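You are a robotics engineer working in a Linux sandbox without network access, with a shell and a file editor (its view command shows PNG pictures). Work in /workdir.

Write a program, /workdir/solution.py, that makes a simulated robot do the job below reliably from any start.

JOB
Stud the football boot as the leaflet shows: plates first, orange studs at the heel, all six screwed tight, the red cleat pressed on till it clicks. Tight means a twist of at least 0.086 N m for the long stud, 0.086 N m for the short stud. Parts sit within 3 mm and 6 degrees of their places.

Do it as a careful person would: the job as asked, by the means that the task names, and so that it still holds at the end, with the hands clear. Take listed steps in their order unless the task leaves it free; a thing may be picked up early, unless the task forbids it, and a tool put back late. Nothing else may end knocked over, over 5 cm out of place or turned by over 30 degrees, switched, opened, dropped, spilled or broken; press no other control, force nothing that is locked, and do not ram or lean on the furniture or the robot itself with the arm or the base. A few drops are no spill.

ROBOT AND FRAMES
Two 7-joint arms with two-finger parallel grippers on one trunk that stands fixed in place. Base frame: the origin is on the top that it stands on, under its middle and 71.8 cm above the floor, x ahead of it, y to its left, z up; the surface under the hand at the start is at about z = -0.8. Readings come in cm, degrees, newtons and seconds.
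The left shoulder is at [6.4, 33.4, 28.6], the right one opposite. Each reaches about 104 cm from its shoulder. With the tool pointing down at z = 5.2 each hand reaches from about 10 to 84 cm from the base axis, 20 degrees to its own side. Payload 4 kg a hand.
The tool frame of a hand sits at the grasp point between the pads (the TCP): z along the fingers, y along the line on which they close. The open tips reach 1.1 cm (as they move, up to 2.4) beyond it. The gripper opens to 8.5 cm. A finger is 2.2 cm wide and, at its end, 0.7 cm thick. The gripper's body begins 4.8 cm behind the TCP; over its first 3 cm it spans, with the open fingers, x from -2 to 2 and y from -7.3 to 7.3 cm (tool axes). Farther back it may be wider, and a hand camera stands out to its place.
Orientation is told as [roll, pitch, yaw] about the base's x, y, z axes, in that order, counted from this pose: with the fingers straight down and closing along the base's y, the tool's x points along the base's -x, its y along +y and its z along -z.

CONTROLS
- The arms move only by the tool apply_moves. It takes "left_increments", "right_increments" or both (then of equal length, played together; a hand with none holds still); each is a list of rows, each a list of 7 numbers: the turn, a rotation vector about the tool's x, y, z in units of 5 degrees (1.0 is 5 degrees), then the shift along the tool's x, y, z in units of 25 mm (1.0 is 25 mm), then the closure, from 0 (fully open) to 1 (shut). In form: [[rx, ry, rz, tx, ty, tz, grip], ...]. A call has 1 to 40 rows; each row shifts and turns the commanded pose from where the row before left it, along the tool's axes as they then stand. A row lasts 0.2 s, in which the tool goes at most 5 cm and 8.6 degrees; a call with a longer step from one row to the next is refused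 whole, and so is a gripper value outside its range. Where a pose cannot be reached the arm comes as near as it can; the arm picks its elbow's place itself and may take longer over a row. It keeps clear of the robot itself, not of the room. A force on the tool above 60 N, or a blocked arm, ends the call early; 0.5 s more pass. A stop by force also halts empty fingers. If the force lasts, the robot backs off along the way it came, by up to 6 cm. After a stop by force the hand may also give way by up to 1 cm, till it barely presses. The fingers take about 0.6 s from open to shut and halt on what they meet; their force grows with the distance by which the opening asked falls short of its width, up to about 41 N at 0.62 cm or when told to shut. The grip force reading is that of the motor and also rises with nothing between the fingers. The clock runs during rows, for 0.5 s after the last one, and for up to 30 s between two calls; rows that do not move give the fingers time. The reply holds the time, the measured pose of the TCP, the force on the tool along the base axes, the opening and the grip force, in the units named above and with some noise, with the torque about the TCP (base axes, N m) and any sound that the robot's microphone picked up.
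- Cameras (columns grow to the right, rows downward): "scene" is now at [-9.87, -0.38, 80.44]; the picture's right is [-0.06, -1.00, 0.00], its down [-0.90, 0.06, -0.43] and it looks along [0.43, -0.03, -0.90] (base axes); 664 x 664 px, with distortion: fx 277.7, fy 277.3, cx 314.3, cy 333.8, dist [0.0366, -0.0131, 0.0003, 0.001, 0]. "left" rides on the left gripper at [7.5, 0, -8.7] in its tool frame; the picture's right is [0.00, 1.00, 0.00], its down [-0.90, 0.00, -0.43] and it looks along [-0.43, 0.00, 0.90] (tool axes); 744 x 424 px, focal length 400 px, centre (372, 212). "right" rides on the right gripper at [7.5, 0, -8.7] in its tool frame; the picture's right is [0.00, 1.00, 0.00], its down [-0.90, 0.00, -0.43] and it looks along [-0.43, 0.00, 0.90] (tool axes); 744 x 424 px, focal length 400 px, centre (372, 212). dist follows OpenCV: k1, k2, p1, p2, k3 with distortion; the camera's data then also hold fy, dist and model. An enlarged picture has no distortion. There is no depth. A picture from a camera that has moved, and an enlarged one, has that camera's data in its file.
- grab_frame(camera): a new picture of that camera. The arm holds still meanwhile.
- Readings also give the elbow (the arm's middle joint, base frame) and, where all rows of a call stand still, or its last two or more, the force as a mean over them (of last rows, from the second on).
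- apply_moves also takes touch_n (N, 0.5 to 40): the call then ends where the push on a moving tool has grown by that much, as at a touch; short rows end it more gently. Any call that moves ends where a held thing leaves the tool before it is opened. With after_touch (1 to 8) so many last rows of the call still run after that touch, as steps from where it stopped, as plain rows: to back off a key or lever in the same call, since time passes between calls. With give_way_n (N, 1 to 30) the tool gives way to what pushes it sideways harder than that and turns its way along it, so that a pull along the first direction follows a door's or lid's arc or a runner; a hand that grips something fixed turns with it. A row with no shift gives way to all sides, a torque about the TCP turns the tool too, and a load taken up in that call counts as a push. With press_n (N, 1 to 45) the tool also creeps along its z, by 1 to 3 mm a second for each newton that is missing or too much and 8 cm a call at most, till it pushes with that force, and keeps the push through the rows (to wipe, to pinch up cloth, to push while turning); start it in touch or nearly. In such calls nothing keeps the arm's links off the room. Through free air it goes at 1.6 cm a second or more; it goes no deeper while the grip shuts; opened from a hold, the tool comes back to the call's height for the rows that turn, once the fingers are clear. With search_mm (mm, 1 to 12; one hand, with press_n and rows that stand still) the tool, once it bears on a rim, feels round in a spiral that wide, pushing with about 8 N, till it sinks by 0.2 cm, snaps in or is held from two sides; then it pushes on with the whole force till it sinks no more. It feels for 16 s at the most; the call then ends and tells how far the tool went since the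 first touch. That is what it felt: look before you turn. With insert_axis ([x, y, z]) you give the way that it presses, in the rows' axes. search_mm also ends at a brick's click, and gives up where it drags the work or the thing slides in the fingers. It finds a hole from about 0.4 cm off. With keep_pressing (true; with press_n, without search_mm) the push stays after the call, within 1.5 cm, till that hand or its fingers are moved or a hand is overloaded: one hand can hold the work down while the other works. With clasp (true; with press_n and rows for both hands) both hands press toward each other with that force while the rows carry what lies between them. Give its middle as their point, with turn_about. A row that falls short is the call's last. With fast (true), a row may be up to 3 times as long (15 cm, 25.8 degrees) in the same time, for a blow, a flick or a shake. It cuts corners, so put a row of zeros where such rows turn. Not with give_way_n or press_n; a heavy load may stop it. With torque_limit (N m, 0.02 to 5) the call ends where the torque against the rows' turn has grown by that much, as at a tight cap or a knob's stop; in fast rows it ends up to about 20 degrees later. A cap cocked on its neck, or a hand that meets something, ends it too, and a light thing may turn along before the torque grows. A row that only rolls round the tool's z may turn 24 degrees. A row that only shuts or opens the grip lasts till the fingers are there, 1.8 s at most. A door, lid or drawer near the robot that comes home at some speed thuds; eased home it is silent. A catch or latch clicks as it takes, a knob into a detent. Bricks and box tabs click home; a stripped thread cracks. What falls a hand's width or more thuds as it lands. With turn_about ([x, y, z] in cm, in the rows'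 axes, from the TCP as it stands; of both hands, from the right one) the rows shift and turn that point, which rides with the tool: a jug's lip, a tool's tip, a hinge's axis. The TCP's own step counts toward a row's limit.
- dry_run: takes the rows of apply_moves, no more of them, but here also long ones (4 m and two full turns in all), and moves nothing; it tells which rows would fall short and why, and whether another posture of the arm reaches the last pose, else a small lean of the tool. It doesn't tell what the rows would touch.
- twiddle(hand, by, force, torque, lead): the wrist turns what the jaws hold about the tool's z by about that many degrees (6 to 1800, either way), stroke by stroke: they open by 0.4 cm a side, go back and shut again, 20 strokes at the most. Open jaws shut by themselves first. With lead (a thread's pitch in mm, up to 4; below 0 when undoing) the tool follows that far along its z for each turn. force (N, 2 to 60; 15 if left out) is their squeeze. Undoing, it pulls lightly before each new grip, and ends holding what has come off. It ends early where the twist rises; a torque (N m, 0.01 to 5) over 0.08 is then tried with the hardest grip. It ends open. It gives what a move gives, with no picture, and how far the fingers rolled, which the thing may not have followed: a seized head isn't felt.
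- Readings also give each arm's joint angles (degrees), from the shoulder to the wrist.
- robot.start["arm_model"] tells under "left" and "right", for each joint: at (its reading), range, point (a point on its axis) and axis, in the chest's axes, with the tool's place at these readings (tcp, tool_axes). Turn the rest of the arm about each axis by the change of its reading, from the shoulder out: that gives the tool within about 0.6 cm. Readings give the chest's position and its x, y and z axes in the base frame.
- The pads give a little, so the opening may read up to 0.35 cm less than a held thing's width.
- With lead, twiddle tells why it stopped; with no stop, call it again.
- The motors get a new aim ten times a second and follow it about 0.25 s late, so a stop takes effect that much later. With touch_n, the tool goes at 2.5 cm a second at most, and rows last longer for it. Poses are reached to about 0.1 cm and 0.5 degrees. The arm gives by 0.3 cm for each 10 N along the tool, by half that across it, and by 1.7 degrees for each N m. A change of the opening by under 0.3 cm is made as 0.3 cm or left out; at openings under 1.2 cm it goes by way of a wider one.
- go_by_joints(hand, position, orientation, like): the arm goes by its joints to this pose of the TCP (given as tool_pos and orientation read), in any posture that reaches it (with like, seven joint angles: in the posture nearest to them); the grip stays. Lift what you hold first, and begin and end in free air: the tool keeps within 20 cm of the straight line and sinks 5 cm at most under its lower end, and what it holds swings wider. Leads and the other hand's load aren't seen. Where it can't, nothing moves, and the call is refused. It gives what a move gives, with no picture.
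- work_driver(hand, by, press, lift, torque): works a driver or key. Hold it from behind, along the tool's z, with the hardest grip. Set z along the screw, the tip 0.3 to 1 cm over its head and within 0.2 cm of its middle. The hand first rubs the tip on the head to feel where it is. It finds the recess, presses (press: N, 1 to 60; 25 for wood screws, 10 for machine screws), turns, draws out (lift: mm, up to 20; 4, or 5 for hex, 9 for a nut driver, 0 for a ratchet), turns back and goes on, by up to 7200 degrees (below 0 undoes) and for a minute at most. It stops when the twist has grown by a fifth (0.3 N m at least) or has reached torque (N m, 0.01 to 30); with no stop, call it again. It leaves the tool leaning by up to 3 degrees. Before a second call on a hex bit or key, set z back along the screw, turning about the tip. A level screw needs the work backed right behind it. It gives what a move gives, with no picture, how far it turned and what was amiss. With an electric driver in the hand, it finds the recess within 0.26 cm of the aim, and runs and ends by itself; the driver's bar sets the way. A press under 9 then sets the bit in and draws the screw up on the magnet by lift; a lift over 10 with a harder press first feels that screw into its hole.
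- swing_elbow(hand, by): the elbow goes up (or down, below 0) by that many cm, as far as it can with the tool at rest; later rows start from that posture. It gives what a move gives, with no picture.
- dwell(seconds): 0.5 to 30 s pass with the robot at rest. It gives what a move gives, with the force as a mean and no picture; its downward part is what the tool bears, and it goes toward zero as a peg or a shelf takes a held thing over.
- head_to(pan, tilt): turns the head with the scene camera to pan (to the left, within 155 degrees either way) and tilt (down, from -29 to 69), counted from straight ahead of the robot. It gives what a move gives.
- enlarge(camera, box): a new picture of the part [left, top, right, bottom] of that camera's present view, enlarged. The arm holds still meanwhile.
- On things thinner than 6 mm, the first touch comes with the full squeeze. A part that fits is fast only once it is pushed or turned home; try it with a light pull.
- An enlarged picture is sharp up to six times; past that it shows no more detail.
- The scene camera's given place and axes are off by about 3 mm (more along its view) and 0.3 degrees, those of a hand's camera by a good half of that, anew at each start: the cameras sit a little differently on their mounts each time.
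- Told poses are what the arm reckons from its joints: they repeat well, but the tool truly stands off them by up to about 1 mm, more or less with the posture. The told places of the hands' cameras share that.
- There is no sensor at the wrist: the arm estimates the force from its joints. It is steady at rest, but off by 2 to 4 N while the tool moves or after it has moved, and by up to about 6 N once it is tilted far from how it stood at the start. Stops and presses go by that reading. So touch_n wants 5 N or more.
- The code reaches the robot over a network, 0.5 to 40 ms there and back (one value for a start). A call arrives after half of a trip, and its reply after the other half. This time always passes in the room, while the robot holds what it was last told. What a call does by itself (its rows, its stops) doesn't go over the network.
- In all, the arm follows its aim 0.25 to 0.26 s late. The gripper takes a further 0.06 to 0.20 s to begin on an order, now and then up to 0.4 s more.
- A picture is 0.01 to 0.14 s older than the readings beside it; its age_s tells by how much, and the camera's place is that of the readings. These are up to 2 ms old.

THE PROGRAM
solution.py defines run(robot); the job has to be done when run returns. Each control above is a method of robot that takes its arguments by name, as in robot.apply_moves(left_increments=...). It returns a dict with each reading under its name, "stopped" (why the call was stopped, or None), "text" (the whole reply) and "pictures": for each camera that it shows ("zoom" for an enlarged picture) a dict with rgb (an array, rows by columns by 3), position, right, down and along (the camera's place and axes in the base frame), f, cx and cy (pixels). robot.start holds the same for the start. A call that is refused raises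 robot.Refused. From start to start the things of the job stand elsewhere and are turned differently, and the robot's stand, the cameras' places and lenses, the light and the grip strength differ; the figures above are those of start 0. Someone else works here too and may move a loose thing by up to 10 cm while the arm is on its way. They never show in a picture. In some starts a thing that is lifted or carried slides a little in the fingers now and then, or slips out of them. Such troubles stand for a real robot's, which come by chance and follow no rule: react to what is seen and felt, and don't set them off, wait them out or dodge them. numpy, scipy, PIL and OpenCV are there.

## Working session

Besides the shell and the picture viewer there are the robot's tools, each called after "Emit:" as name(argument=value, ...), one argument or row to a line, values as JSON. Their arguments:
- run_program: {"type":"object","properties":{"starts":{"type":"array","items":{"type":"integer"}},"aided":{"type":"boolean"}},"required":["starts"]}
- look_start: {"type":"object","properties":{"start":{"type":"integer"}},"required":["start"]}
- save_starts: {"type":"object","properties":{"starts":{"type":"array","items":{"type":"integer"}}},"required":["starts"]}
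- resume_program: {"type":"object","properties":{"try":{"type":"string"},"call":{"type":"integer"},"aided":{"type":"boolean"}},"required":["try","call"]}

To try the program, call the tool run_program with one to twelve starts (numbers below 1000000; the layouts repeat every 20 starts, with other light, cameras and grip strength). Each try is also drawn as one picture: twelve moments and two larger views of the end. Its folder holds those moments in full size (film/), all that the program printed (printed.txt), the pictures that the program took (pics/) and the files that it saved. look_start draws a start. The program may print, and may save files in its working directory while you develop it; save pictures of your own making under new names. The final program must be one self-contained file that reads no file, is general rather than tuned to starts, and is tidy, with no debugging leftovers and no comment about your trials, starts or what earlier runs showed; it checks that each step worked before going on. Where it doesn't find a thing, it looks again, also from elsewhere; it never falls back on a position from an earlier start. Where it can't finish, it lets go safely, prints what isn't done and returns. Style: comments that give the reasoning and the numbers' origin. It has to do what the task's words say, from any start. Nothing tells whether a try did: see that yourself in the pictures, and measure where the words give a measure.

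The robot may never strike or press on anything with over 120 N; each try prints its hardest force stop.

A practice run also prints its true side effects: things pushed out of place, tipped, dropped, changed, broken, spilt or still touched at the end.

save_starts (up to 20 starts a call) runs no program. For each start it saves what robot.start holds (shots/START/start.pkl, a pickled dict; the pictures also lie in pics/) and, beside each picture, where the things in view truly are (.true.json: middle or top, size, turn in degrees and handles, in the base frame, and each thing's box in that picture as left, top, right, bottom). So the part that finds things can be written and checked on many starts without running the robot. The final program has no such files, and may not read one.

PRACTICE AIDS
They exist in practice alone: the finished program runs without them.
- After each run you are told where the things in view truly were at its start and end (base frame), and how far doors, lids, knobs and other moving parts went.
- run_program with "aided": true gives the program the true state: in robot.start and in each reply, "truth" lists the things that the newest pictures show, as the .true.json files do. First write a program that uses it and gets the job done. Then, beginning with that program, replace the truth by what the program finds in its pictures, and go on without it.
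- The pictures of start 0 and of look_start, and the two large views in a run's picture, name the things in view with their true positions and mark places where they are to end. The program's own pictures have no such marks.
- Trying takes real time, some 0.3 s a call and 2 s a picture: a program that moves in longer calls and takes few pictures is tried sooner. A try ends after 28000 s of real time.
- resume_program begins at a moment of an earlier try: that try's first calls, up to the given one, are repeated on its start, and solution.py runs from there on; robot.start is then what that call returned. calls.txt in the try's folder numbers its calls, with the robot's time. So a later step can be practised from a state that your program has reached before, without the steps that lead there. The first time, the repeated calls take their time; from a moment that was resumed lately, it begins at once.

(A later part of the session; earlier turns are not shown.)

```bash
cd /workdir && cat src/b_fit.py src/d_things.py
```

```text
# ---------------------------------------------------------------- shapes

def planes_of(solid):
    return np.unique(ConvexHull(solid).equations.round(4), axis=0)


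def distance(solids, points):
    """How far at least each point is from the solids, given by their planes; below 0 inside."""
    return np.min([(points @ planes[:, :3].T + planes[:, 3]).max(1) for planes in solids], axis=0)


class Shape:
    """A thing made of convex solids, with the edges that a camera sees on it.

    holes lists (middle, radius, outward z sign) of round holes in its flat faces. Their rims
    count threefold: they are what has to meet the posts, and tell top from bottom.
    """

    def __init__(self, solids, holes=(), spacing=0.12):
        self.solids = [np.asarray(s, float) for s in solids]
        self.corners = np.vstack(self.solids)
        self.planes, rows = [planes_of(solid) for solid in self.solids], []
        for solid in self.solids:
            hull = ConvexHull(solid)
            for i, (triangle, others) in enumerate(zip(hull.simplices, hull.neighbors)):
                for k, j in enumerate(others):
                    n, m = hull.equations[i, :3], hull.equations[j, :3]
                    if j > i and n @ m < 0.9999:
                        a, b = solid[np.delete(triangle, k)]
                        length = np.linalg.norm(b - a)
                        count = int(length / spacing) + 1
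                        rows += [[*(a + (b - a) * (s + 0.5) / count), *unit(b - a), *n, *m,
                                  length / count] for s in range(count)]
        for middle, radius, sign in holes:
            rows += [[*(middle + radius * level(a)), *level(a + 90), *(sign * UP), 0, 0, 0,
                      3 * radius * np.radians(15)] for a in range(0, 360, 15)]
        rows = np.array(rows)
        # Where two solids meet flush, the seam between them does not show.
        at, n, m = rows[:, 0:3], 0.03 * rows[:, 6:9], 0.03 * rows[:, 9:12]
        one, other, both = (distance(self.planes, at + probe) < -0.005 for probe in (n - m, m - n, n + m))
        rows = rows[~((one | other) & ~both & m.any(1))]
        self.points, self.tangents = rows[:, 0:3], rows[:, 3:6]
        self.sides, self.lengths = (rows[:, 6:9], rows[:, 9:12]), rows[:, 12]
        self.sharp = (self.sides[0] * self.sides[1]).sum(1) < np.cos(np.radians(30))

    def hides(self, points, eye):
        """Which of the points lie inside or behind the shape, seen from the eye."""
        hidden = np.zeros(len(points), bool)
        for planes in self.planes:
            height = points @ planes[:, :3].T + planes[:, 3] + 0.015
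            rate = (eye - points) @ planes[:, :3].T + 1e-12
            enters = np.where(rate < 0, -height / rate, 0).max(1).clip(0)
            leaves = np.where(rate > 0, -height / rate, 1).min(1)
            hidden |= enters < leaves
        return hidden

    def edges(self, eye):
        """Indices of the outline and crease points seen from the eye."""
        first, second = (((eye - self.points) * n).sum(1) > 0 for n in self.sides)
        seen = np.flatnonzero((first != second) | (self.sharp & first))
        return seen[~self.hides(self.points[seen], eye)]


def box(x, y, z):
    return np.array(list(itertools.product(x, y, z)), float)


def surface_points(solid, spacing):
    """The corners of a solid, and points about spacing apart on its faces."""
    points = []
    for triangle in solid[ConvexHull(solid).simplices]:
        n = int(2 * np.linalg.norm(triangle - np.roll(triangle, 1, 0), axis=1).max() / spacing) + 1
        points += [np.array([i, j, n - i - j]) @ triangle / n for i in range(n + 1) for j in range(n + 1 - i)]
    points = np.array(points)
    return np.vstack([solid, points[np.unique(points // spacing, axis=0, return_index=True)[1]]])


def lathe(profile, sides=24):
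    """Corners of a turned solid from its (radius, height) pairs."""
    return np.array([r * level(a * 360 / sides) + h * UP for r, h in profile for a in range(sides)])


# ---------------------------------------------------------------- pictures

class View:
    """A picture with its camera.

    mount corrects the told pose (cm and degrees in the camera's axes); white is the colour
    in which this camera shows a white thing.
    """

    def __init__(self, picture, mount=np.zeros(6), white=np.ones(3)):
        self.rgb, self.white = np.ascontiguousarray(picture["rgb"]), white
        self.f = picture["f"]
        self.centre = np.array([picture["cx"], picture["cy"]]) - 0.5
        u, _, vt = np.linalg.svd(np.c_[picture["right"], picture["down"], picture["along"]])
        self.told = u @ vt, np.array(picture["position"], float)
        self.R, self.eye = self.corrected(mount)
        self.smooth = cv2.GaussianBlur(self.rgb.astype(np.float32), (0, 0), 0.9)
        self.free = np.ones(self.rgb.shape[:2], np.uint8)

    def corrected(self, mount):
        R, eye = self.told
        return R @ turn_by(mount[3:]), eye + R @ mount[:3]

    def pixels(self, local):
        return self.f * local[..., :2] / np.maximum(local[..., 2:], 0.1) + self.centre

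    def project(self, points):
        return self.pixels((np.asarray(points) - self.eye) @ self.R)

    def ray(self, pixel):
        flat = (np.asarray(pixel, float) - self.centre) / self.f
        return unit(flat @ self.R[:, :2].T + self.R[:, 2])

    def on_level(self, pixel, z):
        ray = self.ray(pixel)
        return self.eye + ray * (z - self.eye[2]) / ray[..., 2:]

    def scale(self, point):
        """Pixels per cm at that point."""
        return self.f / max((point - self.eye) @ self.R[:, 2], 0.1)

    def sample(self, image, pixels):
        # OpenCV takes maps of at most 32767 rows, so the pixels are laid out 256 to a row.
        count = pixels.size // 2
        rows = np.resize(pixels.astype(np.float32), (count // 256 + 1, 256, 2))
        out = cv2.remap(image, rows, None, cv2.INTER_LINEAR, borderMode=cv2.BORDER_REPLICATE)
        return out.reshape(-1, *image.shape[2:])[:count].reshape(pixels.shape[:-1] + image.shape[2:])

    def shows(self, pixels, border=3):
        rows, columns = self.free.shape
        inside = ((pixels > border) & (pixels < [columns - border, rows - border])).all(-1)
        return inside & (self.sample(self.free, pixels) > 0)

    def paint(self, image, solids, value=1, rim=0):
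        """Fill the solids' outlines, widened by rim pixels."""
        for solid in solids:
            outline = cv2.convexHull(np.round(self.project(solid) * 8).astype(np.int32))
            cv2.fillConvexPoly(image, outline, value, shift=3)
            if rim >= 1:
                cv2.polylines(image, [outline], True, value, int(2 * rim), shift=3)
        return image

    def coloured(self, colour):
        """Mask of the free pixels that pass colour(log red/green, log green/blue, grey level)."""
        red, green, blue = np.log(self.smooth * (self.white.mean() / self.white) + 8).transpose(2, 0, 1)
        return colour(red - green, green - blue, self.smooth.mean(2)) * self.free


def match_edges(view, shape, R, t, reach):
    """Look across each edge of the shape (posed in the camera's axes) for a step in colour.

    Gives the model points, the edges' normals, the pixels found, and for each point the
    length of edge that it stands for and how clear its step is (0 to 1).
    """
    seen = shape.edges(-R.T @ t)
    here = view.pixels(shape.points[seen] @ R.T + t)
    shown = view.shows(here)
    seen, here = seen[shown], here[shown]
    if len(seen) == 0:
        return None
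    points, scale = shape.points[seen], view.f / t[2]
    along = (view.pixels((points + 0.01 * shape.tangents[seen]) @ R.T + t) - here) * 100 + 1e-9
    length = shape.lengths[seen] * np.linalg.norm(along, axis=1) / scale
    along = unit(along)
    normal = along[:, ::-1] * [1, -1]
    span = max(reach * scale, 2.0)
    offsets = np.arange(-round(span * 2) - 2, round(span * 2) + 3) / 2
    line = here[:, None] + normal[:, None] * offsets[:, None]
    colours = sum(view.sample(view.smooth, line + along[:, None] * s) for s in (-1.2, 0, 1.2)) / 3
    # Dividing by the root of the brightness lets edges in shade count like lit ones.
    step = np.linalg.norm(colours[:, 2:] - colours[:, :-2], axis=2)
    step *= np.sqrt(120 / (colours[:, 1:-1].mean(2) + 20))
    before, middle, after = step[:, :-2], step[:, 1:-1], step[:, 2:]
    peaks = (middle >= before) & (middle > after)
    worth = peaks * np.sqrt(middle) * np.exp(-0.7 * (offsets[2:-2] / span) ** 2)
    pick = np.arange(len(seen)), worth.argmax(1)
    a, b, c = before[pick], middle[pick], after[pick]
    shift = offsets[2:-2][pick[1]] + np.clip(0.25 * (a - c) / (a - 2 * b + c - 1e-6), -0.5, 0.5)
    clear = np.clip((b - 2.0) / 6.0, 0, 1) * peaks[pick]
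    return points, normal, here + normal * shift[:, None], length, clear


FIXED = 1e-4    # the spread of a number that a fit is to leave alone


def fit_edges(sights, x0, spread, reaches):
    """Adjust the numbers x till the shapes' edges lie on the pictures' edges.

    sights lists (view, shape, locate), where locate(x, view) gives the shape's axes and
    origin in that camera's axes. spread tells how far each number may be off x0, reaches
    how far (cm) to look for an edge in each round. Gives x and, for each sight, the share
    of its edges that the picture bears out (nan if none are in the picture).
    """
    x0, spread = np.array(x0, float), np.array(spread, float)
    x = x0.copy()
    for reach in reaches:
        found = [match_edges(view, shape, *locate(x, view), reach) for view, shape, locate in sights]
        used = [(sight, match) for sight, match in zip(sights, found) if match is not None]
        if not used:
            return x, np.full(len(sights), np.nan)

        def misses(x):
            out = []
            for (view, _, locate), (points, normal, pixels, _, _) in used:
                R, t = locate(x, view)
                local = points @ R.T + t
                out.append(((view.pixels(local) - pixels) * normal).sum(1) * local[:, 2] / view.f)
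            return out

        # An edge is found to 0.3 mm or a pixel, anew on each stretch three times that long.
        errors = [max(0.03, locate(x, view)[1][2] / view.f) for (view, _, locate), _ in used]
        trust = np.concatenate([match[3] * match[4] / (3 * error ** 3)
                                for (_, match), error in zip(used, errors)])
        miss = np.concatenate(misses(x))
        J = np.array([(np.concatenate(misses(x + d)) - miss) * 100 for d in np.diag(spread) / 100]).T
        step = np.zeros(len(x))
        for _ in range(5):
            weight = trust / (1 + ((miss + J @ step) / (reach / 3)) ** 2)
            step = -np.linalg.solve(J.T @ (J * weight[:, None]) + np.eye(len(x)),
                                    J.T @ (weight * miss) + (x - x0) / spread)
        x = x + step * spread
    left = iter(misses(x))
    shares = [np.nan if match is None else
              np.average(match[4] * (np.abs(next(left)) < 0.6 * reaches[-1]), weights=match[3] + 1e-9)
              for match in found]
    return x, np.array(shares)


def upright(x, view):
    """For fit_edges: a thing that stands at x[:3], turned to the heading x[3]."""
    return view.R.T @ turn(UP, x[3]), view.R.T @ (x[:3] - view.eye)


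def grid(near, span, step):
    """Level places around a point, span cm either way (or span[0] along x, span[1] along y)."""
    x, y = (np.arange(-half, half + step / 2, step) for half in np.broadcast_to(span, 2))
    return near[:3] + np.stack(np.meshgrid(x, y, [0]), -1).reshape(-1, 3)


def search_edges(view, shape, places, headings, step):
    """Try an upright shape at all the places, which lie step cm apart, and at each heading.

    Gives the place and heading where most of its edges have a parallel edge in the picture.
    """
    near = places.mean(0)
    gx, gy = (cv2.Sobel(view.smooth, cv2.CV_32F, *order, scale=1 / 8) for order in ((1, 0), (0, 1)))
    field = np.dstack([(gx * gx - gy * gy).sum(2), (2 * gx * gy).sum(2), (gx * gx + gy * gy).sum(2)])
    # A slope of 2.5 grey levels a pixel stands out from grain; steeper ones count no more.
    field = field[..., :2] / (field[..., 2:] + 3 * 2.5 ** 2) * view.free[..., None]
    field = cv2.GaussianBlur(field, (0, 0), 0.6 * step * view.scale(near))
    field[[0, -1]] = field[:, [0, -1]] = 0
    local = ((places - view.eye) @ view.R).astype(np.float32)
    best, best_worth = None, -np.inf
    for heading in headings:
        R, t = upright(np.r_[near, heading], view)
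        seen = shape.edges(-R.T @ t)
        shown = view.shows(view.pixels(shape.points[seen] @ R.T + t))
        if shown.any() and np.ptp(places, axis=0).max() < 5:
            seen = seen[shown]
        run = np.cumsum(shape.lengths[seen])
        seen = seen[np.searchsorted(run, np.linspace(0, run[-1], 90, endpoint=False))]
        points = shape.points[seen] @ R.T
        along = view.pixels(points + t + 0.01 * shape.tangents[seen] @ R.T) - view.pixels(points + t)
        twice = 2 * np.arctan2(along[:, 1], along[:, 0])
        found = view.sample(field, view.pixels(local[:, None] + points.astype(np.float32)))
        worth = -found.reshape(len(places), -1) @ np.c_[np.cos(twice), np.sin(twice)].ravel()
        if worth.max() > best_worth:
            best, best_worth = np.r_[places[worth.argmax()], heading], worth.max()
    return best


def locate_upright(view, shape, places, headings, step):
    """Search as above, then fit. Gives place and heading, and the share of edges borne out."""
    x = search_edges(view, shape, places, headings, step)
    x, shares = fit_edges([(view, shape, upright)], x, [1, 1, FIXED, 4], np.array([1.5, 1, 0.7, 0.6]) * step)
    return x, np.nan_to_num(shares[0])


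def meeting_point(views, pixels):
    """The point nearest to the rays through one pixel of each view."""
    across = [np.eye(3) - np.outer(ray, ray) for ray in map(View.ray, views, pixels)]
    return np.linalg.solve(sum(across), sum(a @ view.eye for a, view in zip(across, views)))


# ---------------------------------------------------------------- the things, measured in cm

def slab(outline, bottom, top):
    """Corners of a flat solid from the (x, half width) pairs of its outline."""
    return np.array([[x, side * y, z] for x, y in outline for side in (-1, 1) for z in (bottom, top)])


def placed(solids, R, t):
    return [solid @ R.T + t for solid in solids]


# The boot's frame has its origin on the sole at the cleat's peg, and x toward the toe.
SOLE_HEIGHT = 15.05
POST_HEIGHT = 1.1
PEG_HEIGHT = 0.6
PLATE_THICKNESS = 0.3
PITCH = 0.08    # of the studs' M5 thread
THREAD = 0.5    # a stud slips over its post till it is this far above the plate; the rest is thread
BEAD = 0.15     # the cleat slips over its peg till it is this far above the sole; the rest needs a push
RIB_HEIGHT = 1.1
SOLE = Shape([
    slab([(-10.5, 0.9), (-9.7, 2.4), (-7.1, 3.05), (-1.7, 2.5), (0, 1)], -0.5, 0),
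    slab([(-3, 1), (-1.7, 2.5), (3.5, 3.9), (5.6, 3.9), (10.7, 3.15), (12.55, 1)], -0.5, 0),
    slab([(-11.2, 0.5), (-10.5, 1.9), (-9, 2.8), (-6, 3), (0, 2.95)], -1.1, -0.5),
    slab([(-1, 2.8), (5, 4.35), (8, 4.55), (10.5, 4.1), (12.5, 2.8), (13.7, 0.9)], -1.1, -0.5),
], spacing=0.4)
POST = lathe([(0.25, 0), (0.25, POST_HEIGHT - 0.1), (0.15, POST_HEIGHT)], 16)
PEG = lathe([(0.4, PEG_HEIGHT - 0.14), (0.4, PEG_HEIGHT - 0.09), (0.3, PEG_HEIGHT)], 16)
# Under the sole: the upper, the stand's column and its base.
BOOT_BODY = [np.vstack([slab([(-11.2, 1.5), (-9, 3), (5, 4.5), (10.5, 4.3), (13.7, 1.8)], -3.5, -0.1),
                        slab([(-10, 2.5), (0, 2.5)], -9, -8)]),
             box([-8.8, -3.2], [-2.8, 2.8], [-SOLE_HEIGHT, -8]),
             box([-9, 11], [-6, 6], [-SOLE_HEIGHT, 1.2 - SOLE_HEIGHT])]
# An A3 sheet that leans back by 29 degrees; the origin is the middle of its foot.
LEAFLET = Shape([[[x, y, z] for x, z in ((0, 0), (14.8, 26.4), (14.9, 26.3)) for y in (-21, 21)]],
                spacing=1.0)
LEAFLET_PRINT = np.array([[x, y, z] for x, z in ((1.1, 2), (14.8, 26.4)) for y in (-21, 21)])
LEAFLET_BODY = np.vstack([LEAFLET.corners, box([19.3], [-21, 21], [0])])
BLOCK_HEIGHT = 1.2      # the plates lie ready on blocks on their board
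STUD_BOARD = Shape([box([-10, 10], [-9.5, 9.5], [0, 0.8])], spacing=0.6)
PLATE_BOARD = Shape([box([-10, 10], [-7.5, 7.5], [0, 0.8])], spacing=0.6)


# Spun by `spin` from closing along a part's y, the jaws find it `width` wide between the heights in `band`.
Grip = collections.namedtuple("Grip", "spin width band")


class Kind:
    """A sort of part. Its frame has the origin under its middle.

    colour picks its pixels, see View.coloured; the limits lie halfway between the parts'
    colours and those of wood and table.
    """

    # A stud falls over from about 45 degrees; let go within 30, it comes to stand. It can also lie.
    rights_itself, rests = 30, (0, 90, -90)

    def __init__(self, name, colour, shape, *grips):
        self.name, self.colour, self.shape, self.grips = name, colour, shape, grips
        self.height = shape.corners[:, 2].max()
        self.radius = np.linalg.norm(shape.corners[:, :2], axis=1).max()


class Plate(Kind):
    """A plate with holes at y = +-half and a rib between them; it belongs at x on the sole."""

    rights_itself, rests = 70, (0,)

    def __init__(self, name, colour, x, half):
        self.x, self.half = x, half
        solids = [box([-1.3, 1.3], [-half - 1, half + 1], [0, PLATE_THICKNESS]),
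                  box([-1.3, 1.3], [-0.37, 0.37], [PLATE_THICKNESS, RIB_HEIGHT])]
        holes = [(np.array([0, y, PLATE_THICKNESS]), 0.33, 1) for y in (-half, half)]
        super().__init__(name, colour, Shape(solids, holes),
                         Grip(0, 0.8, (PLATE_THICKNESS, RIB_HEIGHT)), Grip(90, 2.6, (0, RIB_HEIGHT)))


class Stud(Kind):
    """A coloured hexagon with rounded corners under a bare metal cone."""

    def __init__(self, name, colour, collar, height):
        ring = [min(0.9, 0.83 / np.cos(np.radians(wrap(a, 60)))) * level(a)
                for corner in range(30, 360, 60) for a in (corner - 8, corner, corner + 8)]
        solids = [np.vstack([ring, ring + collar * UP]), lathe([(0.8, collar), (0.53, height)])]
        shape = Shape(solids, [(np.zeros(3), 0.3, -1)], spacing=0.1)
        super().__init__(name, colour, shape, Grip(0, 1.7, (0, collar)))


GREEN = Plate("green plate", lambda u, v, grey: (u < -0.22) & (v > 0) & (v < -1.1 * u), 10.0, 2.1)
BLUE = Plate("blue plate", lambda u, v, grey: (u < -0.1) & (v < -0.15), 4.4, 2.7)
BLACK = Plate("black plate", lambda u, v, grey: (abs(u) < 0.09) & (abs(v) < 0.13) & (grey < 135), -7.6, 1.95)
CLEAT = Kind("red cleat", lambda u, v, grey: (u > np.minimum(0.6, 0.95 - grey / 250)) & (v > -0.03) & (v < 0.7 * u - 0.05),
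             Shape([lathe([(1.1, 0), (1.1, 0.85), (0.55, 1.6)], 32)], [(np.zeros(3), 0.42, -1)]),
             Grip(0, 2.2, (0, 0.85)))
LONG = Stud("long stud", lambda u, v, grey: (v > 0.5) & (u > 0.2 + 0.14 * v) & (u < 0.45 + 0.3 * v), 1.2, 2.0)
SHORT = Stud("short stud", lambda u, v, grey: (v > 0.38 + u) & (u > 0) & (u < 0.17 + 0.15 * v), 0.84, 1.5)
```

```bash
cd /workdir && cat src/e_parts.py src/f_scene.py
```

```text
# ---------------------------------------------------------------- finding parts in pictures

class Part:
    """A part of some kind with its axes R and its origin t."""

    def __init__(self, kind, R, t):
        self.kind, self.R, self.t = kind, R, t
        self.middle = t + R[:, 2] * kind.height / 2
        self.tilt = float(np.degrees(np.arccos(np.clip(R[2, 2], -1, 1))))
        self.solids = placed(kind.shape.solids, R, t)

    def moved(self, R, t):
        return Part(self.kind, R @ self.R, R @ self.t + t)

    def turned(self, rotation):
        """The part turned about its middle by a rotation in its own axes."""
        R = self.R @ rotation
        return Part(self.kind, R, self.middle - R[:, 2] * self.kind.height / 2)

    def shifted(self, by):
        return Part(self.kind, self.R, self.t + by)

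    def mask(self, view):
        """Where the view should show the part's colour."""
        mask = np.zeros_like(view.free)
        if not isinstance(self.kind, Stud):
            return view.paint(mask, self.solids) & view.free
        view.paint(mask, self.solids[:1])
        if (view.eye - self.middle) @ self.R[:, 2] > 0:
            view.paint(mask, self.solids[1:], 0)
        return mask & view.free


def centroid(mask):
    moments = cv2.moments(mask, True)
    return np.array([moments["m10"], moments["m01"]]) / max(moments["m00"], 1)


def overlap(a, b):
    return cv2.countNonZero(a & b) / max(cv2.countNonZero(a | b), 1)


def patches(view, kind, z):
    """Masks of the patches of the kind's colour that, lying at height z, are about its size.

    The clearest comes first. A standing stud shows only a thin ring of colour, which may fall
    into pieces, so a patch is a disc with much more of the colour than the ring around it.
    """
    mask = view.coloured(kind.colour)
    radius = 1.3 * kind.radius * view.scale(view.on_level(np.array(mask.shape[::-1]) / 2, z))
    away = np.hypot(*np.mgrid[-int(2 * radius):int(2 * radius) + 1, -int(2 * radius):int(2 * radius) + 1]) / radius
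    kernel = np.where(away < 1, 1 - 0.3 * away ** 2, -1.0 * (away < 2)) / (np.pi * radius ** 2)
    worth = cv2.filter2D(mask.astype(np.float32), -1, kernel, borderType=cv2.BORDER_CONSTANT)
    while worth.max() > 0.03:
        peak = cv2.minMaxLoc(worth)[3]
        cv2.circle(worth, peak, int(1.5 * radius), 0, -1)
        yield mask & cv2.circle(np.zeros_like(mask), peak, int(radius), 1, -1)


def fit_part(views, guess, spread, reaches, axes=np.eye(3)):
    """Fit a part to the views. spread: three shifts along axes, three turns about its own axes.

    Gives the part and the least share of its edges that a view bears out.
    """
    def pose(x):
        R = guess.R @ turn_by([x[3], x[4], 0]) @ turn_by(x[5] * UP)
        return R, guess.middle + axes @ x[:3] - R[:, 2] * guess.kind.height / 2

    def locate(x, view):
        R, t = pose(x)
        return view.R.T @ R, view.R.T @ (t - view.eye)

    # A hexagon repeats after 60 degrees, so one of two starts is within 15 degrees of it.
    fits = [fit_edges([(view, guess.kind.shape, locate) for view in views], [0] * 5 + [spin], spread, reaches)
            for spin in ((0, 30) if isinstance(guess.kind, Stud) else (0,))]
    x, shares = max(fits, key=lambda fit: np.nan_to_num(fit[1]).sum())
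    return Part(guess.kind, *pose(x)), np.nan_to_num(shares).min()


def fit_held(view, guess, tool):
    """Fit a part that is held between the fingers and may have slid down in them."""
    def fitted(slide):
        spread = [0.05 + 0.2 * slide, 0.03, 0.1, FIXED, FIXED, 20 if isinstance(guess.kind, Stud) else FIXED]
        part, share = fit_part([view], guess.shifted(-slide * UP), spread, [0.2, 0.12, 0.07, 0.07], tool)
        return part, share, share + overlap(part.mask(view), seen) - 0.1 * slide

    seen = view.coloured(guess.kind.colour) & view.paint(np.zeros_like(view.free), guess.solids, 1, view.scale(guess.t))
    return max(map(fitted, (0, 0.3, 0.6, 0.9)), key=lambda fit: fit[2])[:2]


def colour_share(view, part):
    """How much of what should have the part's colour does have it."""
    mask = part.mask(view)
    return cv2.countNonZero(mask & view.coloured(part.kind.colour)) / max(cv2.countNonZero(mask), 1)


def stray_edges(view, part):
    """Length (cm) of the clear edges on the part's coloured faces that its shape does not explain."""
    R, t = view.R.T @ part.R, view.R.T @ (part.t - view.eye)
    scale, shape = view.scale(part.t), part.kind.shape
    rest = part.mask(view)
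    for pixel in view.pixels(shape.points[shape.edges(-R.T @ t)] @ R.T + t):
        cv2.circle(rest, np.round(pixel).astype(int).tolist(), int(0.16 * scale), 0, -1)
    return cv2.countNonZero(cv2.Canny(view.smooth.astype(np.uint8), 35, 70) & rest) / scale


def plate_places(view, kind, places):
    """Those of the places around which the view mostly shows the plate's colour."""
    size = int(1.8 * view.scale(places.mean(0)))
    share = cv2.blur(view.coloured(kind.colour).astype(np.float32), (size, size))
    pixels = view.project(places)
    return places[view.shows(pixels) & (view.sample(share, pixels) > 0.5)]


def measure_plate(views, kind, near):
    """The plate near that point as two views show it, or None."""
    found = []
    for view in views:
        places = plate_places(view, kind, grid(near, 3.5, 0.15))
        if len(places) == 0:
            return None
        found.append(search_edges(view, kind.shape, places, range(-180, 0, 4), 0.15))
    t = meeting_point(views, [view.project(x[:3]) for view, x in zip(views, found)])
    part, _ = fit_part(views, Part(kind, turn(UP, found[0][3]), t), [1, 1, 1, 10, 10, 10], [0.4, 0.3, 0.2, 0.1])
    return finish(views, part)


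def measure_round(views, kind, near):
    """The stud or cleat near that point as two views show it, however it lies, or None."""
    masks = [min(patches(view, kind, near[2]), default=None,
                 key=lambda mask: np.linalg.norm(centroid(mask) - view.project(near))) for view in views]
    if any(mask is None for mask in masks):
        return None
    seen = [centroid(mask) for mask in masks]
    standing = Part(kind, np.eye(3), meeting_point(views, seen) - UP * kind.height / 2)
    guesses = []
    for tilt in range(0, 181, 15):
        for heading in np.linspace(0, 360, int(20 * np.sin(np.radians(tilt))) + 1, endpoint=False):
            part = standing.turned(turn(level(heading), tilt))
            pixels = [view.project(part.middle) + at - centroid(part.mask(view)) for view, at in zip(views, seen)]
            guesses.append(part.shifted(meeting_point(views, pixels) - part.middle))

    def match(part):
        return np.mean([overlap(part.mask(view), mask) for view, mask in zip(views, masks)])

    # The outlines alone leave some poses in doubt: fit standing, upside down and the best others.
    chosen = [guesses[0], guesses[-1]]
    for part in sorted(guesses, key=match, reverse=True):
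        if len(chosen) < 7 and all(part.R[:, 2] @ other.R[:, 2] < 0.9 for other in chosen):
            chosen.append(part)
    def fitted(part):
        return fit_part(views, part, [0.5, 0.5, 0.5, 15, 15, 30], [0.25, 0.2, 0.15, 0.1, 0.07])

    def worth(fit):
        part, share = fit
        return share + match(part) - 0.05 * sum(stray_edges(view, part) for view in views) + 0.1 * (part.tilt < 8)

    # Turned over about its collar, a part keeps most of its outline: try the best two that way as well.
    fits = sorted(map(fitted, chosen), key=worth)
    fits += [fitted(part.turned(FINGERS_DOWN).shifted(part.R[:, 2] * (kind.grips[0].band[1] - kind.height)))
             for part, _ in fits[-2:]]
    note(sorted([(round(worth((p, s)), 2), round(p.tilt)) for p, s in fits])[::-1][:4])  #DEV
    return finish(views, max(fits, key=worth)[0])


def finish(views, part):
    """Fit finely, taking a nearly upright part to stand flat. None if the views show something else."""
    lean = 5.0
    if part.tilt < 8:
        part, lean = part.turned(part.R.T @ turn(UP, heading_of(part.R[:, 0]))), FIXED
    part, share = fit_part(views, part, [0.3, 0.3, 0.3, lean, lean, 20], [0.15, 0.1, 0.07, 0.07])
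    note(part.kind.name, part.middle, part.tilt, share, min(colour_share(view, part) for view in views))  #DEV
    return part if share > 0.2 and min(colour_share(view, part) for view in views) > 0.3 else None


# ---------------------------------------------------------------- the table and what is on it

WORK_MIDDLE, WORK_SPAN = np.array([32.0, 0, 0]), (24, 50)   # what the hands can reach, either way
ARCH = np.array([-3.8, 0, 0])   # a stretch of the sole that stays bare


class Site:
    """The place of one part in the boot's frame. filled: the part is there; done: it is also fast."""

    def __init__(self, name, kind, at, plate=None):
        self.name, self.kind, self.at, self.plate = name, kind, np.array(at, float), plate
        self.filled = self.clicked = self.done = False
        self.turned = 0.0

    @property
    def to_go(self):
        """How far a stud should still be above its seat, by the degrees that it has been turned."""
        return max(THREAD - self.turned * PITCH / 360, 0) if self.plate else 0

    @property
    def part(self):
        return Part(self.kind, np.eye(3), self.at + self.to_go * UP)


def leaflet_sites():
    """The leaflet's steps in its order: the plates, the cleat, the long studs, the short ones."""
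    sites = [Site(plate.name, plate, (plate.x, 0, 0)) for plate in (GREEN, BLUE, BLACK)]
    sites.append(Site(CLEAT.name, CLEAT, (0, 0, 0)))
    for stud, plate in ((LONG, BLACK), (SHORT, BLUE), (SHORT, GREEN)):
        sites += [Site(f"{which} {stud.name} on the {plate.name}", stud,
                       (plate.x, side * plate.half, PLATE_THICKNESS), plate)
                  for which, side in (("first", -1), ("second", 1))]
    return sites


class Scene:
    """Where the boot, the leaflet, the two boards and the loose parts were last seen."""

    def __init__(self, robot):
        self.robot, self.sites = robot, leaflet_sites()
        self.table = -0.5       # near the robot's own stand, until a finger has felt the sole
        self.places = {}        # shape: x, y, z, heading
        self.loose = []         # (kind, spot) of the patches of colour that may be parts
        self.false = []         # (kind, spot) of those that were something else when seen from near
        self.mount, self.white, self.head, self.views = np.zeros(6), None, None, []

    @property
    def boot(self):
        return self.places[SOLE]

    def pose(self, shape):
        return turn(UP, self.places[shape][3]), self.places[shape][:3]

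    def on_boot(self, points):
        R, t = self.pose(SOLE)
        return points @ R.T + t

    def fitted(self):
        return [site.part for site in self.sites if site.filled]

    def pins(self):
        """As much of the posts and the peg as is still bare."""
        pins = [PEG] + [POST + [site.at[0], site.at[1], 0] for site in self.sites if site.plate]
        for part in self.fitted():
            if isinstance(part.kind, Plate):
                pins = [np.maximum(pin, [-99, -99, PLATE_THICKNESS]) if abs(pin[0, 0] - part.t[0]) < 1 else pin
                        for pin in pins]
            else:
                pins = [pin for pin in pins if np.linalg.norm(pin[0] - part.t) > 1.5]
        return pins

    def set_sole(self, z):
        change = z - SOLE_HEIGHT - self.table
        self.table += change
        self.places = {shape: x + [0, 0, change, 0] for shape, x in self.places.items()}

    def white_in(self, view):
        """The colour in which the view shows the white sole."""
        pixels = view.project(self.on_boot(box(np.arange(-5, 3.0), [-1, 1], [0])))
        return np.median(view.sample(view.smooth, pixels), axis=0)

    def turn_head(self, pan, tilt):
        self.robot.head_to(pan=pan, tilt=tilt)
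        self.head = View(self.robot.grab_frame(camera="scene")["pictures"]["scene"])

    def look(self, at, across):
        middle, half = self.head.project(at), across / 2 * self.head.scale(at)
        middle = np.clip(middle, half, len(self.head.free) - half)
        window = np.round(np.r_[middle - half, middle + half]).astype(int).tolist()
        picture = self.robot.enlarge(camera="scene", box=window)["pictures"]["zoom"]
        return View(picture, self.mount, np.ones(3) if self.white is None else self.white)

    def find(self, view, shape, headings, step=0.7):
        """Look for a large thing where it last was, then everywhere. Tells whether it was found."""
        z = self.table + (SOLE_HEIGHT if shape is SOLE else 0)
        searches = [(grid(at_height(WORK_MIDDLE, z), WORK_SPAN, step), headings)]
        if shape in self.places:
            last = self.places[shape]
            searches.insert(0, (grid(last, 2 * step, step), last[3] + np.array([-3, 0, 3])))
        best, most = None, 0
        for places, angles in searches:
            x, share = locate_upright(view, shape, places, angles, step)
            if share > most:
                best, most = x, share
            # The sole's outline is modelled more roughly than the straight edges of the others.
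            if most > (0.5 if shape is SOLE else 0.68):
                break
        note("find", len(shape.points), best, most)  #DEV
        if most > 0.4:
            self.places[shape] = best
        return most > 0.4

    def survey(self):
        """Look over the table with the head; the arms must be out of the way."""
        large = {SOLE: range(0, 360, 4), LEAFLET: range(-60, 61, 2),
                 STUD_BOARD: range(0, 180, 3), PLATE_BOARD: range(0, 180, 3)}
        for pan, tilt in ((0, 62), (-20, 52), (20, 68)):
            if pan or self.head is None:
                self.turn_head(pan, tilt)
            view = self.look(WORK_MIDDLE + [4, 0, 0], 118)
            for shape in list(large):
                if self.find(view, shape, large[shape]):
                    del large[shape]
                    view.paint(view.free, placed(shape.solids, *self.pose(shape)), 0, 2)
            if not large:
                break
        if SOLE in large:
            raise Trouble("the boot is not to be seen")
        if self.white is None:
            self.white = self.white_in(view)
        self.views = [self.look(WORK_MIDDLE + [0, y, 0], 58) for y in (-23, 23)]
        self.loose = []
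        for view in self.views:
            self.spot_parts(view)

    def spot_parts(self, view):
        """Add what may be loose parts. The leaflet's drawings, the blue boot and fitted parts are none."""
        boot = self.pose(SOLE)
        covered = view.paint(np.zeros_like(view.free), placed(BOOT_BODY[:1], *boot))
        if LEAFLET in self.places:
            view.paint(covered, placed([LEAFLET_PRINT], *self.pose(LEAFLET)))
        view.paint(covered, placed(SOLE.solids, *boot), 0)
        for part in self.fitted():
            view.paint(covered, placed(part.solids, *boot), 1, 0.5 * view.scale(boot[1]))
        view.free &= 1 - covered
        for kind in dict.fromkeys(site.kind for site in self.sites if not site.filled):
            pixels = [centroid(mask) for mask in patches(view, kind, self.table)]
            if kind is BLACK:
                pixels = self.dark_plates(view)
            for spot in (spot for pixel in pixels for spot in self.spots_at(view, pixel, kind)):
                known = [at for other, at in self.loose + self.false if other is kind]
                if (np.abs(spot - WORK_MIDDLE)[:2] < np.add(WORK_SPAN, 8)).all() \
                        and all(np.linalg.norm(spot - at) > 1.5 * kind.radius for at in known):
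                    self.loose.append((kind, spot))

    def dark_plates(self, view):
        """The table's glare has the black plate's colour too, so that one is told by its outline."""
        rows, columns = view.free.shape
        middle = view.on_level([columns / 2, rows / 2], self.table + 1.5)
        places = plate_places(view, BLACK, grid(middle, 30, 0.25))
        for kind, spot in self.false:
            if kind is BLACK:
                places = places[np.linalg.norm(places - view.on_level(view.project(spot), middle[2]), axis=1) > 4]
        if len(places) == 0:
            return []
        return [view.project(search_edges(view, BLACK.shape, places, range(0, 180, 6), 0.25)[:3] + 0.4 * UP)]

    def spots_at(self, view, pixel, kind):
        """Where a part seen at that pixel may have its middle: on the sole, on a board or on the table."""
        for shape in (SOLE, STUD_BOARD, PLATE_BOARD):
            if shape in self.places:
                R, t = self.pose(shape)
                top = shape.corners[:, 2].max()
                lift = BLOCK_HEIGHT if shape is PLATE_BOARD and isinstance(kind, Plate) else 0.5 * (shape is SOLE)
                spot = view.on_level(pixel, t[2] + top + lift + 0.5)
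                outside = distance(shape.planes, at_height((spot - t) @ R, top)[None])[0]
                if outside < (0.8 if shape is SOLE else 0.01):
                    yield spot
                if outside < 0.01:
                    return
        yield view.on_level(pixel, self.table + 0.7)

    def likely_spots(self, kind):
        """The spots that may be parts of that kind, those nearest to their board first."""
        home = self.places.get(PLATE_BOARD if isinstance(kind, Plate) else STUD_BOARD, self.boot)[:3]
        return sorted((spot for other, spot in self.loose if other is kind),
                      key=lambda spot: np.linalg.norm(spot - home))

    def single_out(self, spot, part):
        """Take a measured part off the list of things in the way.

        The head's camera is off by some millimetres, but by the same for the part as for its
        surroundings: shifting those along tells how much room there truly is beside it.
        """
        self.loose = [(kind, at) for kind, at in self.loose
                      if at is not spot and np.linalg.norm((at - part.middle)[:2]) > part.kind.radius + 0.3]
        view = max(self.views, key=lambda view: cv2.countNonZero(part.mask(view)))
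        seen = view.coloured(part.kind.colour) & view.paint(np.zeros_like(view.free), part.solids, 1, view.scale(spot))
        expected = part.mask(view)
        if part.kind is BLACK or not 0.4 < cv2.countNonZero(seen) / (cv2.countNonZero(expected) + 1) < 1.6:
            return
        shift = view.on_level(centroid(expected), part.middle[2]) - view.on_level(centroid(seen), part.middle[2])
        note("head shift", shift)  #DEV
        self.places = {shape: x if shape is SOLE else x + np.r_[shift, 0] for shape, x in self.places.items()}
        self.loose = [(kind, at + shift) for kind, at in self.loose]

    def pin_boot(self, view, sole):
        """Fix the boot's place from near, given the sole's height. Tells whether that worked.

        The search goes by its whole look, the fit by the posts and the parts that are fast.
        Those parts have some play, so the bare posts have the last word.
        """
        self.set_sole(sole)
        pins, last = self.pins(), self.boot
        parts = [solid for site in self.sites if site.done for solid in site.part.solids]
        whole, marks = Shape(SOLE.solids[:2] + pins + parts, spacing=0.25), Shape(pins + parts, spacing=0.1)
        x = search_edges(view, whole, grid(last, 1.5, 0.15), last[3] + np.arange(-4, 5), 0.15)
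        x = search_edges(view, marks, grid(x, 0.3, 0.06), x[3] + np.arange(-1, 1.1, 0.5), 0.06)
        x, (share,) = fit_edges([(view, marks, upright)], x, [0.3, 0.3, FIXED, 0.7], [0.15, 0.1, 0.08, 0.08])
        rough = x  #DEV
        if pins:
            x, _ = fit_edges([(view, Shape(pins, spacing=0.08), upright)], x, [0.04, 0.04, FIXED, 0.15], [0.08, 0.06])
        note("pin", x, x - last, x - rough, share)  #DEV
        if share > 0.35:
            self.places[SOLE] = x
        return share > 0.35

    def obstacles(self):
        return Obstacles(self)
```

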